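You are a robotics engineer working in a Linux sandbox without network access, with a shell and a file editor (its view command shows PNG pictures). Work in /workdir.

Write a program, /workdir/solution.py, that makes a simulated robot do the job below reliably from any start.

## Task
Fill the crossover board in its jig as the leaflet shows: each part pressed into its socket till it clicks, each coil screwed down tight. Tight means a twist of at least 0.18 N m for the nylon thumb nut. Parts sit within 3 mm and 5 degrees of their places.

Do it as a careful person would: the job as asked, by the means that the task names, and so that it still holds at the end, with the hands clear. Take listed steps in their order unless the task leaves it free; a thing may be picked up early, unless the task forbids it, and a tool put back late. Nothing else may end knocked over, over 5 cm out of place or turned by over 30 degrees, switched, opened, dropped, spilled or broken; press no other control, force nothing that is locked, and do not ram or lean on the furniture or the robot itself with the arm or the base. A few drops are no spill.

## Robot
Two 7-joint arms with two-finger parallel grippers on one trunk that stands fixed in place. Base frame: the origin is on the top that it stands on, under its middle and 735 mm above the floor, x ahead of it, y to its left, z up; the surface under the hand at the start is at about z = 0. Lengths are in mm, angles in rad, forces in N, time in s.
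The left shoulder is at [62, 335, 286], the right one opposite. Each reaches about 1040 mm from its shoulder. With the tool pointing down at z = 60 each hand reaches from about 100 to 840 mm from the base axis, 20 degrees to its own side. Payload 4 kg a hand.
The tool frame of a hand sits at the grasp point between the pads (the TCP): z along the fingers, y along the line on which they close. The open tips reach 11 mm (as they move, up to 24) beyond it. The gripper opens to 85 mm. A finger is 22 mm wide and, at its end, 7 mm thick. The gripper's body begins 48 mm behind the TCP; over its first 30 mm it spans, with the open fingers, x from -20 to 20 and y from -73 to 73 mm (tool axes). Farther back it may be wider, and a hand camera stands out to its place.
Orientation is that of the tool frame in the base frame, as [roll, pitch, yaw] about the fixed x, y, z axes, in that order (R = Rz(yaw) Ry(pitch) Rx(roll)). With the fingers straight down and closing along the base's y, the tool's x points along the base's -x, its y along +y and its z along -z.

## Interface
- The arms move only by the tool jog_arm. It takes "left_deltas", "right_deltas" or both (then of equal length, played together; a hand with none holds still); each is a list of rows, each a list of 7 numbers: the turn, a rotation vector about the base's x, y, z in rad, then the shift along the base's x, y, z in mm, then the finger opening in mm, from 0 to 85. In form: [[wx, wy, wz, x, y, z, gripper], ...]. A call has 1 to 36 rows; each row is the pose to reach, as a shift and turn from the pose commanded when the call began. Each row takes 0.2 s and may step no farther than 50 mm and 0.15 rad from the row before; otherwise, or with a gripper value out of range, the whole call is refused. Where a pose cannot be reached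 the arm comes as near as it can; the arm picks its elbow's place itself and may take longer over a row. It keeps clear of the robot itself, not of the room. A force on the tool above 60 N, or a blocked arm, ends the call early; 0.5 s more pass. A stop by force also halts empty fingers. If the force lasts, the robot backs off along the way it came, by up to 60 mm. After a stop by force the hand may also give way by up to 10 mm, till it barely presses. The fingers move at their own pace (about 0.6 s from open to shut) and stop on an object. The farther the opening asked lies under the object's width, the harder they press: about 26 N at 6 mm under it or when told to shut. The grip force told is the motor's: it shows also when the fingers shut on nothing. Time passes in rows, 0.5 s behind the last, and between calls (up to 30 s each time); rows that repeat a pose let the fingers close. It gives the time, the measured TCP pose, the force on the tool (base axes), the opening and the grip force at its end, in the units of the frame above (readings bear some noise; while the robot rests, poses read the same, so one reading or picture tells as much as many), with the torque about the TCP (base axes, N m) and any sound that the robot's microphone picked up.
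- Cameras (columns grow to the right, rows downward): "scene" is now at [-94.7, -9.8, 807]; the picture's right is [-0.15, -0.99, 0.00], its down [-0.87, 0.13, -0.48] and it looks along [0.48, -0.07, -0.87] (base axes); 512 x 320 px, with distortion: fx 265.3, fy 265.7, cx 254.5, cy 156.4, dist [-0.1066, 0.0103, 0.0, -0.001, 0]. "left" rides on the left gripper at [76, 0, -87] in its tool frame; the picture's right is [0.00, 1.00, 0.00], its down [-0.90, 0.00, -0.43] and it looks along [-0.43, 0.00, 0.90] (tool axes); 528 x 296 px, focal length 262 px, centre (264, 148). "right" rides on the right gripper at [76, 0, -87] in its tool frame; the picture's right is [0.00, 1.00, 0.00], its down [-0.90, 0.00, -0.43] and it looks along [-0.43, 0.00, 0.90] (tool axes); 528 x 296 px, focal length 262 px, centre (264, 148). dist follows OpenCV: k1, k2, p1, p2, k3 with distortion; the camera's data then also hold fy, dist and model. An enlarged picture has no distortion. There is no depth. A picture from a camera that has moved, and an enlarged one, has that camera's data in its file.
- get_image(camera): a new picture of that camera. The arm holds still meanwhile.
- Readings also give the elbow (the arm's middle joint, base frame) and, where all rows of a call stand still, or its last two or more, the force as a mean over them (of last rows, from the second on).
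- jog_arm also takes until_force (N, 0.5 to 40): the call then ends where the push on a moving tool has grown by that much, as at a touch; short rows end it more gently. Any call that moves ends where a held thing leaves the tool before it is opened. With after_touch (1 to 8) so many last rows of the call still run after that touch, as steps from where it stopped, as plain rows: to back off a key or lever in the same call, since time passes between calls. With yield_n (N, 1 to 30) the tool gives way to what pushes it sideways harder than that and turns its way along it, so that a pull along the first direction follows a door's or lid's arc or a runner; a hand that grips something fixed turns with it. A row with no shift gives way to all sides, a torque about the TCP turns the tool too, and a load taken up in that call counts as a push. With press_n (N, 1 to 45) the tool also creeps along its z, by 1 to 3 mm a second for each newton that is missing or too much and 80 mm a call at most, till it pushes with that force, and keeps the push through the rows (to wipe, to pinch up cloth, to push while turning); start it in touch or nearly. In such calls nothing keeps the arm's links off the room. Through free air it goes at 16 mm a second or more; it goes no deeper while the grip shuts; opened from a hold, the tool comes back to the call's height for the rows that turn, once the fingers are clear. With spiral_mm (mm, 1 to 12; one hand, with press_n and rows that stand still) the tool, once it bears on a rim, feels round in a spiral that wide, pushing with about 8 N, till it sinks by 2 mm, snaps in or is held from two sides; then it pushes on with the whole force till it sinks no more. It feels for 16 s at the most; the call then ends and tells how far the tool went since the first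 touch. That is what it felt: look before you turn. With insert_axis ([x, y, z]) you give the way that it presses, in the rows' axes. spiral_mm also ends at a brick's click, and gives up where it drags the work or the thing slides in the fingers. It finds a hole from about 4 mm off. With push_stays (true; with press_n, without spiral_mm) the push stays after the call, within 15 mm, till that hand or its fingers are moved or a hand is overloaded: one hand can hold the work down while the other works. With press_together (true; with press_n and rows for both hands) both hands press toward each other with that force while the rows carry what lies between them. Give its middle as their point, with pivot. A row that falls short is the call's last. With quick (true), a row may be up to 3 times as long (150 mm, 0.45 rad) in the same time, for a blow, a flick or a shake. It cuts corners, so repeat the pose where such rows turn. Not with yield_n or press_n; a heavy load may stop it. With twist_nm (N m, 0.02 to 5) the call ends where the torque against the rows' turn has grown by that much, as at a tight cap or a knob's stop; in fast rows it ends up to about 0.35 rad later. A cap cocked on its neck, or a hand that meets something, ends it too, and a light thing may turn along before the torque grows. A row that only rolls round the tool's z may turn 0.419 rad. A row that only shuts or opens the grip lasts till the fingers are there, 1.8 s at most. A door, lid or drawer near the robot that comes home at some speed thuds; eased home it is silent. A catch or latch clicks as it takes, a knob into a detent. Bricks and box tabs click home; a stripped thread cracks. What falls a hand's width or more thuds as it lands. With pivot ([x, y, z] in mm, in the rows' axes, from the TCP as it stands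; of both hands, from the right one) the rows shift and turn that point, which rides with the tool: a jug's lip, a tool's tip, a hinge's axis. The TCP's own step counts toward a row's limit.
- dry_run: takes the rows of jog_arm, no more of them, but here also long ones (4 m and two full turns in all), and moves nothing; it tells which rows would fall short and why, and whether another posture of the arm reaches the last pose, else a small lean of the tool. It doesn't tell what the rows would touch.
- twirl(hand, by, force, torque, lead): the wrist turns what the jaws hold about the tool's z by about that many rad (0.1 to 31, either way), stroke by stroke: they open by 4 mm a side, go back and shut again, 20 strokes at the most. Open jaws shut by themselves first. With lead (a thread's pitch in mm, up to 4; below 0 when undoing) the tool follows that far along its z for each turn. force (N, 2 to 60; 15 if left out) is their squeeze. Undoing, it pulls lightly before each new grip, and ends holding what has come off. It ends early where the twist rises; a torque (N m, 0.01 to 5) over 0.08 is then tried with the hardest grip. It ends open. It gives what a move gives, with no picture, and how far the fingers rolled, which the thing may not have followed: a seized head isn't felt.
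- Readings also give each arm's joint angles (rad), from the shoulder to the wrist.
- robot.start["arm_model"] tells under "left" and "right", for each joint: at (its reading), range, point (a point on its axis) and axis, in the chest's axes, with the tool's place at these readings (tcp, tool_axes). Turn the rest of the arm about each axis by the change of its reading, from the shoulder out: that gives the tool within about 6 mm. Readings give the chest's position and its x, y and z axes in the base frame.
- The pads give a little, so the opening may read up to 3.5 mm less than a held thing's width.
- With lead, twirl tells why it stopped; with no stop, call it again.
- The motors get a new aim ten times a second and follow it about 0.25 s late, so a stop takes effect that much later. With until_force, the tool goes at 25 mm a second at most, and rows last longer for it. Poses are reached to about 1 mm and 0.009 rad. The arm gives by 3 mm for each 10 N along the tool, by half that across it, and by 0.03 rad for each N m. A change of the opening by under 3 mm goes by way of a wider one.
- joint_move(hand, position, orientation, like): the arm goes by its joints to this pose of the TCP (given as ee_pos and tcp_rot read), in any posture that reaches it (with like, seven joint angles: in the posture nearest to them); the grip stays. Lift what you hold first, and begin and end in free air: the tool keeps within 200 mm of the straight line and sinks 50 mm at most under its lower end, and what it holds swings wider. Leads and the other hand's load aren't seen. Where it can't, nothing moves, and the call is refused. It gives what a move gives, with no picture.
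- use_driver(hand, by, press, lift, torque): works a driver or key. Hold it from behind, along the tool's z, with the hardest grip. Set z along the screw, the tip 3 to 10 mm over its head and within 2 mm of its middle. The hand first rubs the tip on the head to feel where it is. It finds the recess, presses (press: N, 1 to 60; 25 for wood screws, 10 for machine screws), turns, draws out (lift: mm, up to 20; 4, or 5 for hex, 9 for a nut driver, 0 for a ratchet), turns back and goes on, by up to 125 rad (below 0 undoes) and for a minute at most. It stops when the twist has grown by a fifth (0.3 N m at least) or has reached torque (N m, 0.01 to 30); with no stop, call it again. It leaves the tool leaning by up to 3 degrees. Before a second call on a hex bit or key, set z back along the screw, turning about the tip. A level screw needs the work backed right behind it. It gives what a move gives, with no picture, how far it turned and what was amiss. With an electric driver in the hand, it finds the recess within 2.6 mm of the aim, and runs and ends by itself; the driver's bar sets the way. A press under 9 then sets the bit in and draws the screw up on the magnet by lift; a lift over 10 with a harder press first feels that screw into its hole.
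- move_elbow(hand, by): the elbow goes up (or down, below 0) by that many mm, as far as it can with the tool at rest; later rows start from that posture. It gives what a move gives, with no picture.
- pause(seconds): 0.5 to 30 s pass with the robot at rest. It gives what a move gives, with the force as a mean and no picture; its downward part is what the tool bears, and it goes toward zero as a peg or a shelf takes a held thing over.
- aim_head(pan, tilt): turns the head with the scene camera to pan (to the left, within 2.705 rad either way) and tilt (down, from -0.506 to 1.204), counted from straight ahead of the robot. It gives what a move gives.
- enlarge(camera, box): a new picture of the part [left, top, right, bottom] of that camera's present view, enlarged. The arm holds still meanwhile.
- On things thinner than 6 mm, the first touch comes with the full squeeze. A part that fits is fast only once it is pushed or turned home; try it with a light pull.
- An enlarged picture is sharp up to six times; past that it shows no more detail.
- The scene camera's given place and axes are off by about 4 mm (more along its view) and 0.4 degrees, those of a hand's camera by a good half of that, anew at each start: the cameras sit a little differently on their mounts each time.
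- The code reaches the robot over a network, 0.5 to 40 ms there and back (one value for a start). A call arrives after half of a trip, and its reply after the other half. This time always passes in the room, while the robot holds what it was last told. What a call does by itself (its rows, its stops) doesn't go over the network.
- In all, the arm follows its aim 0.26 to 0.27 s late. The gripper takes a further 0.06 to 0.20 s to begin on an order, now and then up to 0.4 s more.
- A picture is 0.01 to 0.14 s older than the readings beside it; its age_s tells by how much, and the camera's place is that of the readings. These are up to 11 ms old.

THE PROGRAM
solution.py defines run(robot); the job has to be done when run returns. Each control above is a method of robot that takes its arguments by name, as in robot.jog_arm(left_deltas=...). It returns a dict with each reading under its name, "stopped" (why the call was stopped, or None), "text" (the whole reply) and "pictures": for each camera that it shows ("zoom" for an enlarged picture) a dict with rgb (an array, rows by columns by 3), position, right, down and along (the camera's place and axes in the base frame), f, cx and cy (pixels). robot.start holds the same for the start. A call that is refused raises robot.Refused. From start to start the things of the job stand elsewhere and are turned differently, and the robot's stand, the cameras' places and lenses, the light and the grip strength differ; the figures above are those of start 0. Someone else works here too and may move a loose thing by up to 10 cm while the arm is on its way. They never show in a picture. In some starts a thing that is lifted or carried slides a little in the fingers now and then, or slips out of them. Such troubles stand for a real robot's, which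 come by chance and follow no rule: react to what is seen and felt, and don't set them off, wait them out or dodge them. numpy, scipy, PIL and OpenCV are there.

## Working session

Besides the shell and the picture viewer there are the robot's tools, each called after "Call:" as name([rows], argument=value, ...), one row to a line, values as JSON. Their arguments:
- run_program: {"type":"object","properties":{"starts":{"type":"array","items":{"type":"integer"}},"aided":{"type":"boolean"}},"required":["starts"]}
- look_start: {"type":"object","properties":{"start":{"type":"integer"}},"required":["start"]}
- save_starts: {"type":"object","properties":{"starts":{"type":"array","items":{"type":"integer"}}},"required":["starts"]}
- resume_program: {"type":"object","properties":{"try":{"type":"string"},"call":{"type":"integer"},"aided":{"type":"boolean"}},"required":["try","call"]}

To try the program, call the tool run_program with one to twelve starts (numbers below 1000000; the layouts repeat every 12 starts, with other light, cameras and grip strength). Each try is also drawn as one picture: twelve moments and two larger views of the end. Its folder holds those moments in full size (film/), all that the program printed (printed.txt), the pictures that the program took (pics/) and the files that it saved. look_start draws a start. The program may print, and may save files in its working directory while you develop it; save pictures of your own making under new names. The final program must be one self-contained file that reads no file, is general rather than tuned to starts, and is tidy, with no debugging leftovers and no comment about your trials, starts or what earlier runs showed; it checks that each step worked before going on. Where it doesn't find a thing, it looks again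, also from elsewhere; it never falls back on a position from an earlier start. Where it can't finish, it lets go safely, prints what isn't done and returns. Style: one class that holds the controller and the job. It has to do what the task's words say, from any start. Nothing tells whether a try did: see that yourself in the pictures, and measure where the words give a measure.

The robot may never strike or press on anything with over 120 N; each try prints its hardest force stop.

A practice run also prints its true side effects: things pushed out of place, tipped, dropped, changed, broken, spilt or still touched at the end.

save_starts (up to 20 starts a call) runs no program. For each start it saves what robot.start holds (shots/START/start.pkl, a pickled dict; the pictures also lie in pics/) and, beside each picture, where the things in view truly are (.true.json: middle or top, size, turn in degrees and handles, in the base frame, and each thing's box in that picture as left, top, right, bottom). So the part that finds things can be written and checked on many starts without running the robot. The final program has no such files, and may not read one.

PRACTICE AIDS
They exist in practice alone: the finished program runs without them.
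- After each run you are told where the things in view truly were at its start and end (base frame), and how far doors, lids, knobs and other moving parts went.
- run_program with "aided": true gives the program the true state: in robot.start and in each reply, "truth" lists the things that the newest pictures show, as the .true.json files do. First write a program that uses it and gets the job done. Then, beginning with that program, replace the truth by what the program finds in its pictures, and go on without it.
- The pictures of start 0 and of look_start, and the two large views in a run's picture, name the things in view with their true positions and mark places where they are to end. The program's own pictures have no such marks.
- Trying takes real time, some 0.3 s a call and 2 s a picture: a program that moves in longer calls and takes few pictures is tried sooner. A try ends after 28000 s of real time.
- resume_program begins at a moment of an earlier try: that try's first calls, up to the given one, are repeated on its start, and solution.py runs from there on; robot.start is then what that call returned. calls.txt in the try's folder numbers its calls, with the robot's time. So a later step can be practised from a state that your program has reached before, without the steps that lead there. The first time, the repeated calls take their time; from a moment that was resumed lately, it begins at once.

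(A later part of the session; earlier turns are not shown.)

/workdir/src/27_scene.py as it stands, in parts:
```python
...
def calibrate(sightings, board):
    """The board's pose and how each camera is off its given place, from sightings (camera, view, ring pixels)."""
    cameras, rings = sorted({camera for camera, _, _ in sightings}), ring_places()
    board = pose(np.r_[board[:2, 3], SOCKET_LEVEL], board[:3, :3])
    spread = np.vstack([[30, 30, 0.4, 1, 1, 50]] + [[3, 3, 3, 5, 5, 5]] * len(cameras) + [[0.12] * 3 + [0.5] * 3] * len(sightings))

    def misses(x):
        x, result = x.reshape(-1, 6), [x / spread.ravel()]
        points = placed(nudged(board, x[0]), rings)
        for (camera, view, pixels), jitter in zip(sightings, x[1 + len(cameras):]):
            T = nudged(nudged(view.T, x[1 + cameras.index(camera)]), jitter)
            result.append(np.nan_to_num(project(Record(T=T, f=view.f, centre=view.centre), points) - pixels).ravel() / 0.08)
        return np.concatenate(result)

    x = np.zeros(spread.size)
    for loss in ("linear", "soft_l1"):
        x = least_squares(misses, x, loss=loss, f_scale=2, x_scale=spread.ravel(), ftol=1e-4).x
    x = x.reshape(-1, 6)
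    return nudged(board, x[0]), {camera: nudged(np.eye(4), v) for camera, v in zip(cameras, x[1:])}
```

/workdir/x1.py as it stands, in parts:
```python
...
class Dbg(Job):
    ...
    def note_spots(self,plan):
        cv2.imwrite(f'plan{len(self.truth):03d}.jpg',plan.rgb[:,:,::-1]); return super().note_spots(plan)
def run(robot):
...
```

Call:
run_program(starts=[13,14,15,16,17,18])

```text
start 13: the program ran to its end; ended at 92 s after 77 calls; force stops 0; side effects: none; picture: runs/012_start13/film.png
truly, at the start (base frame, mm): large copper coil middle [436.0, 75.0, 12.0], turned 71.0 degrees; medium copper coil middle [375.0, 171.0, 10.0], turned 57.0 degrees; small copper coil middle [357.0, 271.0, 9.0], turned 52.0 degrees; blue capacitor middle [582.0, 54.0, 10.0], turned -11.0 degrees; ceramic resistor middle [190.0, -138.0, 6.0], turned -19.0 degrees; yellow capacitor middle [431.0, -575.0, 9.0], turned -1.0 degrees; ceramic resistor middle [233.0, 1.0, 6.0], turned -106.0 degrees; ceramic resistor middle [458.0, -224.0, 6.0], turned -145.0 degrees; yellow capacitor middle [131.0, -6.0, 9.0], turned -129.0 degrees; blue capacitor middle [291.0, -334.0, 10.0], turned 68.0 degrees; red capacitor middle [137.0, -180.0, 6.0], turned 172.0 degrees; plug-in fuse middle [328.0, -347.0, 5.0], turned -161.0 degrees; grey terminal block middle [33.0, -454.0, 7.0], turned 0.0 degrees; red capacitor middle [154.0, 60.0, 6.0], turned 19.0 degrees; grey terminal block middle [462.0, 165.0, 7.0], turned -146.0 degrees; nylon thumb nut middle [463.0, -138.0, 7.0], turned -149.0 degrees
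truly, at the end (base frame, mm): large copper coil middle [436.0, 75.0, 12.0], turned 71.0 degrees; medium copper coil middle [375.0, 171.0, 10.0], turned 57.0 degrees; small copper coil middle [357.0, 271.0, 9.0], turned 52.0 degrees; blue capacitor middle [582.0, 54.0, 10.0], turned -11.0 degrees; ceramic resistor middle [190.0, -138.0, 6.0], turned -19.0 degrees; yellow capacitor middle [431.0, -575.0, 9.0], turned -1.0 degrees; ceramic resistor middle [233.0, 1.0, 6.0], turned -106.0 degrees; ceramic resistor middle [458.0, -224.0, 6.0], turned -145.0 degrees; yellow capacitor middle [131.0, -6.0, 9.0], turned -129.0 degrees; blue capacitor middle [291.0, -334.0, 10.0], turned 68.0 degrees; green terminal block middle [305.0, -641.0, 7.0], turned -19.0 degrees; red capacitor middle [137.0, -180.0, 6.0], turned 172.0 degrees; plug-in fuse middle [328.0, -347.0, 5.0], turned -161.0 degrees; grey terminal block middle [33.0, -454.0, 7.0], turned 0.0 degrees; red capacitor middle [154.0, 60.0, 6.0], turned 19.0 degrees; grey terminal block middle [462.0, 165.0, 7.0], turned -146.0 degrees
board [ 315.02 -170.12   20.47] [-0.01  0.03 -0.05] 51.6 94.0945975780487
survey 34 [('carton', array([ 593., -554.])), ('carton', array([595., 218.])), ('rack', array([270., 125.])), ('rack', array([ 264., -513.]))] 84.8 163.1489839553833
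Traceback (most recent call last):
  File "solution.py", line 1278, in run
    try: j.examine(t)
         ~~~~~~~~~^^^
  File "solution.py", line 1262, in examine
    v=super().examine(thing); self.log.append(dict(thing=vars(thing).copy(),views=[pack(x) for x in v],truth=self.truth[-1]))
                                                                                                             ~~~~~~~~~~^^^^
IndexError: list index out of range
{'dry_run': [19, 15, 0], 'jog_arm': [19, 84, 86], 'aim_head': [2, 2, 2], 'enlarge': [35, 60, 0], 'move_elbow': [2, 5, 3]} sim 91.8 real 176 cpu 10 MB 308

start 14: the program ran to its end; ended at 85 s after 67 calls; force stops 0; side effects: none; picture: runs/012_start14/film.png
truly, at the start (base frame, mm): large copper coil middle [105.0, 79.0, 12.0], turned -168.0 degrees; medium copper coil middle [296.0, 390.0, 10.0], turned -34.0 degrees; small copper coil middle [452.0, -211.0, 9.0], turned 0.0 degrees; blue capacitor middle [150.0, 230.0, 10.0], turned -112.0 degrees; ceramic resistor middle [446.0, -10.0, 6.0], turned 125.0 degrees; yellow capacitor middle [436.0, -272.0, 12.0], turned -12.0 degrees; ceramic resistor middle [189.0, 288.0, 6.0], turned -16.0 degrees; ceramic resistor middle [373.0, -427.0, 6.0], turned 180.0 degrees; yellow capacitor middle [464.0, 75.0, 9.0], turned -114.0 degrees; green terminal block middle [486.0, -476.0, 7.0], turned -85.0 degrees; red capacitor middle [463.0, 145.0, 6.0], turned 118.0 degrees; plug-in fuse middle [396.0, -355.0, 5.0], turned 68.0 degrees; grey terminal block middle [153.0, -78.0, 7.0], turned -45.0 degrees; red capacitor middle [408.0, 160.0, 6.0], turned -17.0 degrees; grey terminal block middle [479.0, 239.0, 7.0], turned -121.0 degrees; nylon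 thumb nut middle [445.0, -400.0, 7.0], turned 47.0 degrees
truly, at the end (base frame, mm): large copper coil middle [105.0, 79.0, 12.0], turned -168.0 degrees; medium copper coil middle [296.0, 390.0, 10.0], turned -34.0 degrees; small copper coil middle [452.0, -211.0, 9.0], turned 0.0 degrees; blue capacitor middle [150.0, 230.0, 10.0], turned -112.0 degrees; ceramic resistor middle [446.0, -10.0, 6.0], turned 125.0 degrees; yellow capacitor middle [436.0, -272.0, 12.0], turned -12.0 degrees; ceramic resistor middle [189.0, 288.0, 6.0], turned -16.0 degrees; yellow capacitor middle [464.0, 75.0, 9.0], turned -114.0 degrees; red capacitor middle [463.0, 145.0, 6.0], turned 118.0 degrees; grey terminal block middle [153.0, -78.0, 7.0], turned -45.0 degrees; red capacitor middle [408.0, 160.0, 6.0], turned -17.0 degrees; grey terminal block middle [479.0, 239.0, 7.0], turned -121.0 degrees; grooved parts board middle [253.0, 169.0, 6.0], turned -89.0 degrees; bare crossover board middle [325.0, -120.0, 23.0], turned -90.0 degrees; stock carton middle [600.0, 270.0, 35.0], turned -92.0 degrees
board [ 314.99 -120.03   20.83] [ 0.01  0.02 -0.02] 57.2 94.43794083595276
survey 24 [('carton', array([ 595., -505.])), ('carton', array([594., 268.])), ('rack', array([253., 169.])), ('rack', array([ 260., -405.]))] 71.9 135.59347820281982
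Traceback (most recent call last):
  File "solution.py", line 1278, in run
    try: j.examine(t)
         ~~~~~~~~~^^^
  File "solution.py", line 1262, in examine
    v=super().examine(thing); self.log.append(dict(thing=vars(thing).copy(),views=[pack(x) for x in v],truth=self.truth[-1]))
                                                                                                             ~~~~~~~~~~^^^^
IndexError: list index out of range
{'dry_run': [16, 12, 0], 'jog_arm': [16, 71, 79], 'move_elbow': [2, 4, 3], 'aim_head': [2, 4, 2], 'enlarge': [31, 50, 0]} sim 84.8 real 151 cpu 10 MB 308

start 15: the program ran to its end; ended at 87 s after 76 calls; force stops 0; side effects: none; picture: runs/012_start15/film.png
truly, at the start (base frame, mm): large copper coil middle [91.0, -60.0, 12.0], turned 2.0 degrees; medium copper coil middle [-20.0, 125.0, 10.0], turned -125.0 degrees; small copper coil middle [360.0, 108.0, 9.0], turned -26.0 degrees; blue capacitor middle [440.0, 144.0, 10.0], turned -145.0 degrees; ceramic resistor middle [124.0, -160.0, 6.0], turned -70.0 degrees; yellow capacitor middle [147.0, -283.0, 9.0], turned -176.0 degrees; ceramic resistor middle [331.0, 339.0, 6.0], turned 116.0 degrees; yellow capacitor middle [261.0, 127.0, 9.0], turned 115.0 degrees; blue capacitor middle [350.0, -352.0, 10.0], turned 166.0 degrees; green terminal block middle [368.0, -487.0, 7.0], turned -80.0 degrees; red capacitor middle [389.0, -103.0, 6.0], turned 149.0 degrees; plug-in fuse middle [446.0, -542.0, 5.0], turned -149.0 degrees; grey terminal block middle [104.0, -194.0, 7.0], turned -118.0 degrees; red capacitor middle [385.0, 169.0, 6.0], turned 178.0 degrees; grey terminal block middle [324.0, 243.0, 7.0], turned 111.0 degrees; nylon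 thumb nut middle [436.0, -470.0, 7.0], turned 13.0 degrees
truly, at the end (base frame, mm): large copper coil middle [91.0, -60.0, 12.0], turned 2.0 degrees; medium copper coil middle [-20.0, 125.0, 10.0], turned -125.0 degrees; small copper coil middle [360.0, 108.0, 9.0], turned -26.0 degrees; blue capacitor middle [440.0, 144.0, 10.0], turned -145.0 degrees; ceramic resistor middle [124.0, -160.0, 6.0], turned -70.0 degrees; yellow capacitor middle [147.0, -283.0, 9.0], turned -176.0 degrees; ceramic resistor middle [331.0, 339.0, 6.0], turned 116.0 degrees; ceramic resistor middle [310.0, -609.0, 6.0], turned 69.0 degrees; yellow capacitor middle [261.0, 127.0, 9.0], turned 115.0 degrees; blue capacitor middle [350.0, -352.0, 10.0], turned 166.0 degrees; green terminal block middle [368.0, -487.0, 7.0], turned -80.0 degrees; red capacitor middle [389.0, -103.0, 6.0], turned 149.0 degrees; plug-in fuse middle [446.0, -542.0, 5.0], turned -149.0 degrees; grey terminal block middle [104.0, -194.0, 7.0], turned -118.0 degrees; red capacitor middle [385.0, 169.0, 6.0], turned 178.0 degrees; grey terminal block middle [324.0, 243.0, 7.0], turned 111.0 degrees
board [ 265.01 -170.09   20.8 ] [-0.04  0.01 -0.06] 50.0 88.09094285964966
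survey 40 [('carton', array([ 545., -556.])), ('carton', array([544., 218.])), ('rack', array([182.,  93.])), ('rack', array([ 220., -465.]))] 74.9 140.65636610984802
Traceback (most recent call last):
  File "solution.py", line 1278, in run
    try: j.examine(t)
         ~~~~~~~~~^^^
  File "solution.py", line 1262, in examine
    v=super().examine(thing); self.log.append(dict(thing=vars(thing).copy(),views=[pack(x) for x in v],truth=self.truth[-1]))
                                                                                                             ~~~~~~~~~~^^^^
IndexError: list index out of range
{'dry_run': [19, 15, 0], 'jog_arm': [19, 74, 83], 'aim_head': [2, 2, 2], 'enlarge': [35, 53, 0], 'move_elbow': [1, 1, 2]} sim 86.7 real 156 cpu 11 MB 322

start 16: the program ran to its end; ended at 82 s after 69 calls; force stops 0; side effects: none; picture: runs/012_start16/film.png
truly, at the start (base frame, mm): large copper coil middle [412.0, 164.0, 12.0], turned -30.0 degrees; medium copper coil middle [433.0, 272.0, 10.0], turned 43.0 degrees; small copper coil middle [47.0, 134.0, 9.0], turned -78.0 degrees; blue capacitor middle [310.0, 343.0, 10.0], turned -8.0 degrees; ceramic resistor middle [73.0, 196.0, 6.0], turned -114.0 degrees; yellow capacitor middle [285.0, -541.0, 9.0], turned -116.0 degrees; ceramic resistor middle [424.0, 67.0, 6.0], turned -23.0 degrees; yellow capacitor middle [437.0, 4.0, 12.0], turned 175.0 degrees; blue capacitor middle [316.0, -592.0, 10.0], turned -76.0 degrees; green terminal block middle [302.0, -283.0, 7.0], turned -104.0 degrees; red capacitor middle [459.0, 55.0, 6.0], turned -105.0 degrees; plug-in fuse middle [183.0, -208.0, 5.0], turned -129.0 degrees; grey terminal block middle [467.0, -66.0, 7.0],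 turned 127.0 degrees; red capacitor middle [276.0, 287.0, 10.0], turned -179.0 degrees; grey terminal block middle [436.0, 377.0, 7.0], turned 37.0 degrees; nylon thumb nut middle [144.0, -204.0, 7.0], turned -40.0 degrees
truly, at the end (base frame, mm): large copper coil middle [412.0, 164.0, 12.0], turned -30.0 degrees; medium copper coil middle [433.0, 272.0, 10.0], turned 43.0 degrees; small copper coil middle [47.0, 134.0, 9.0], turned -78.0 degrees; blue capacitor middle [310.0, 343.0, 10.0], turned -8.0 degrees; ceramic resistor middle [73.0, 196.0, 6.0], turned -114.0 degrees; ceramic resistor middle [424.0, 67.0, 6.0], turned -23.0 degrees; yellow capacitor middle [437.0, 4.0, 12.0], turned 175.0 degrees; blue capacitor middle [316.0, -592.0, 10.0], turned -76.0 degrees; green terminal block middle [302.0, -283.0, 7.0], turned -104.0 degrees; red capacitor middle [459.0, 55.0, 6.0], turned -105.0 degrees; plug-in fuse middle [183.0, -208.0, 5.0], turned -129.0 degrees; grey terminal block middle [467.0, -66.0, 7.0], turned 127.0 degrees; red capacitor middle [276.0, 287.0, 10.0], turned -179.0 degrees; grey terminal block middle [436.0, 377.0, 7.0], turned 37.0 degrees; nylon thumb nut middle [144.0, -204.0, 7.0], turned -40.0 degrees; grooved parts board middle [283.0, 174.0, 6.0], turned -89.0 degrees
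board [ 314.97 -119.96   21.05] [0.02 0.02 0.03] 52.9 98.56205034255981
survey 24 [('carton', array([ 595., -506.])), ('carton', array([595., 268.])), ('rack', array([284., 174.])), ('rack', array([ 271., -415.]))] 72.1 143.6149606704712
Traceback (most recent call last):
  File "solution.py", line 1278, in run
    try: j.examine(t)
         ~~~~~~~~~^^^
  File "solution.py", line 1262, in examine
    v=super().examine(thing); self.log.append(dict(thing=vars(thing).copy(),views=[pack(x) for x in v],truth=self.truth[-1]))
                                                                                                             ~~~~~~~~~~^^^^
IndexError: list index out of range
{'dry_run': [17, 13, 0], 'jog_arm': [17, 73, 77], 'aim_head': [2, 3, 2], 'enlarge': [31, 53, 0], 'move_elbow': [2, 4, 3]} sim 82.0 real 156 cpu 10 MB 308

start 17: the program ran to its end; ended at 93 s after 82 calls; force stops 0; side effects: none; picture: runs/012_start17/film.png
truly, at the start (base frame, mm): large copper coil middle [303.0, 315.0, 12.0], turned -35.0 degrees; medium copper coil middle [399.0, 332.0, 10.0], turned -74.0 degrees; small copper coil middle [414.0, 39.0, 9.0], turned -125.0 degrees; blue capacitor middle [444.0, -149.0, 10.0], turned 99.0 degrees; ceramic resistor middle [141.0, -79.0, 6.0], turned 118.0 degrees; yellow capacitor middle [454.0, -434.0, 9.0], turned -49.0 degrees; ceramic resistor middle [475.0, 227.0, 6.0], turned -80.0 degrees; yellow capacitor middle [149.0, -160.0, 15.0], turned 112.0 degrees; blue capacitor middle [43.0, -495.0, 10.0], turned 134.0 degrees; green terminal block middle [382.0, -338.0, 7.0], turned 137.0 degrees; red capacitor middle [184.0, -175.0, 6.0], turned -146.0 degrees; plug-in fuse middle [406.0, -551.0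, 5.0], turned -166.0 degrees; grey terminal block middle [203.0, -256.0, 7.0], turned 87.0 degrees; red capacitor middle [70.0, 44.0, 6.0], turned -34.0 degrees; grey terminal block middle [441.0, 118.0, 7.0], turned 22.0 degrees; nylon thumb nut middle [430.0, -497.0, 7.0], turned -96.0 degrees
truly, at the end (base frame, mm): large copper coil middle [303.0, 315.0, 12.0], turned -35.0 degrees; medium copper coil middle [399.0, 332.0, 10.0], turned -74.0 degrees; small copper coil middle [414.0, 39.0, 9.0], turned -125.0 degrees; blue capacitor middle [444.0, -149.0, 10.0], turned 99.0 degrees; ceramic resistor middle [141.0, -79.0, 6.0], turned 118.0 degrees; yellow capacitor middle [454.0, -434.0, 9.0], turned -49.0 degrees; ceramic resistor middle [475.0, 227.0, 6.0], turned -80.0 degrees; ceramic resistor middle [77.0, -437.0, 6.0], turned 53.0 degrees; yellow capacitor middle [149.0, -160.0, 15.0], turned 112.0 degrees; blue capacitor middle [43.0, -495.0, 10.0], turned 134.0 degrees; green terminal block middle [382.0, -338.0, 7.0], turned 137.0 degrees; red capacitor middle [184.0, -175.0, 6.0], turned -146.0 degrees; plug-in fuse middle [406.0, -551.0, 5.0], turned -166.0 degrees; grey terminal block middle [203.0, -256.0, 7.0], turned 87.0 degrees; red capacitor middle [70.0, 44.0, 6.0], turned -34.0 degrees; grey terminal block middle [441.0, 118.0, 7.0], turned 22.0 degrees
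board [ 315.04 -169.96   21.14] [0.01 0.03 0.11] 51.3 92.21312832832336
survey 28 [('carton', array([ 596., -555.])), ('carton', array([594., 219.])), ('rack', array([270., 125.])), ('rack', array([ 270., -465.]))] 85.8 169.79788064956665
Traceback (most recent call last):
  File "solution.py", line 1278, in run
    try: j.examine(t)
         ~~~~~~~~~^^^
  File "solution.py", line 1262, in examine
    v=super().examine(thing); self.log.append(dict(thing=vars(thing).copy(),views=[pack(x) for x in v],truth=self.truth[-1]))
                                                                                                             ~~~~~~~~~~^^^^
IndexError: list index out of range
{'dry_run': [20, 14, 0], 'jog_arm': [20, 87, 89], 'move_elbow': [1, 3, 2], 'aim_head': [2, 3, 2], 'enlarge': [39, 63, 0]} sim 93.4 real 182 cpu 12 MB 303

start 18: the program ran to its end; ended at 101 s after 85 calls; force stops 0; side effects: none; picture: runs/012_start18/film.png
truly, at the start (base frame, mm): large copper coil middle [430.0, 61.0, 12.0], turned -155.0 degrees; medium copper coil middle [448.0, 223.0, 10.0], turned 140.0 degrees; small copper coil middle [161.0, -137.0, 9.0], turned -36.0 degrees; blue capacitor middle [351.0, 287.0, 10.0], turned 11.0 degrees; ceramic resistor middle [75.0, 125.0, 6.0], turned -46.0 degrees; yellow capacitor middle [462.0, -430.0, 9.0], turned 127.0 degrees; ceramic resistor middle [392.0, 145.0, 6.0], turned 174.0 degrees; ceramic resistor middle [441.0, -257.0, 6.0], turned 73.0 degrees; yellow capacitor middle [148.0, 236.0, 9.0], turned -110.0 degrees; blue capacitor middle [365.0, -392.0, 10.0], turned -75.0 degrees; green terminal block middle [164.0, -221.0, 7.0], turned -114.0 degrees; red capacitor middle [277.0, 7.0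, 6.0], turned 178.0 degrees; plug-in fuse middle [373.0, -489.0, 5.0], turned -103.0 degrees; grey terminal block middle [290.0, -598.0, 7.0], turned 27.0 degrees; red capacitor middle [431.0, 133.0, 6.0], turned -107.0 degrees; grey terminal block middle [388.0, 217.0, 7.0], turned -49.0 degrees
truly, at the end (base frame, mm): large copper coil middle [430.0, 61.0, 12.0], turned -155.0 degrees; medium copper coil middle [448.0, 223.0, 10.0], turned 140.0 degrees; small copper coil middle [161.0, -137.0, 9.0], turned -36.0 degrees; blue capacitor middle [351.0, 287.0, 10.0], turned 11.0 degrees; ceramic resistor middle [75.0, 125.0, 6.0], turned -46.0 degrees; yellow capacitor middle [462.0, -430.0, 9.0], turned 127.0 degrees; ceramic resistor middle [392.0, 145.0, 6.0], turned 174.0 degrees; ceramic resistor middle [441.0, -257.0, 6.0], turned 73.0 degrees; yellow capacitor middle [148.0, 236.0, 9.0], turned -110.0 degrees; blue capacitor middle [365.0, -392.0, 10.0], turned -75.0 degrees; green terminal block middle [164.0, -221.0, 7.0], turned -114.0 degrees; red capacitor middle [277.0, 7.0, 6.0], turned 178.0 degrees; plug-in fuse middle [373.0, -489.0, 5.0], turned -103.0 degrees; grey terminal block middle [290.0, -598.0, 7.0], turned 27.0 degrees; red capacitor middle [431.0, 133.0, 6.0], turned -107.0 degrees; grey terminal block middle [388.0, 217.0, 7.0], turned -49.0 degrees
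board [ 315.05 -169.93   21.19] [0.01 0.05 0.01] 56.9 102.24389028549194
survey 28 [('carton', array([ 595., -555.])), ('carton', array([595., 219.])), ('rack', array([271., 125.])), ('rack', array([ 270., -465.]))] 92.6 181.0545678138733
Traceback (most recent call last):
  File "solution.py", line 1278, in run
    try: j.examine(t)
         ~~~~~~~~~^^^
  File "solution.py", line 1262, in examine
    v=super().examine(thing); self.log.append(dict(thing=vars(thing).copy(),views=[pack(x) for x in v],truth=self.truth[-1]))
                                                                                                             ~~~~~~~~~~^^^^
IndexError: list index out of range
{'dry_run': [20, 16, 0], 'jog_arm': [20, 94, 93], 'aim_head': [2, 4, 2], 'enlarge': [39, 56, 0], 'move_elbow': [4, 10, 6]} sim 101.1 real 193 cpu 12 MB 326
```

```bash
cd /workdir; sed -i 's/,truth=self.truth\[-1\]))/))/; s/plan{len(self.truth):03d}/plan{self.now["time"]:03.0f}/' x1.py; sed -i 's/\[\[30, 30, 0.4, 1, 1, 50\]\]/[[30, 30, 0.15, 1, 1, 50]]/' src/27_scene.py; cat src/*.py x1.py > solution.py; python3 -c "import solution"; rm -rf runs/012_*
```

```text
(no output)
```

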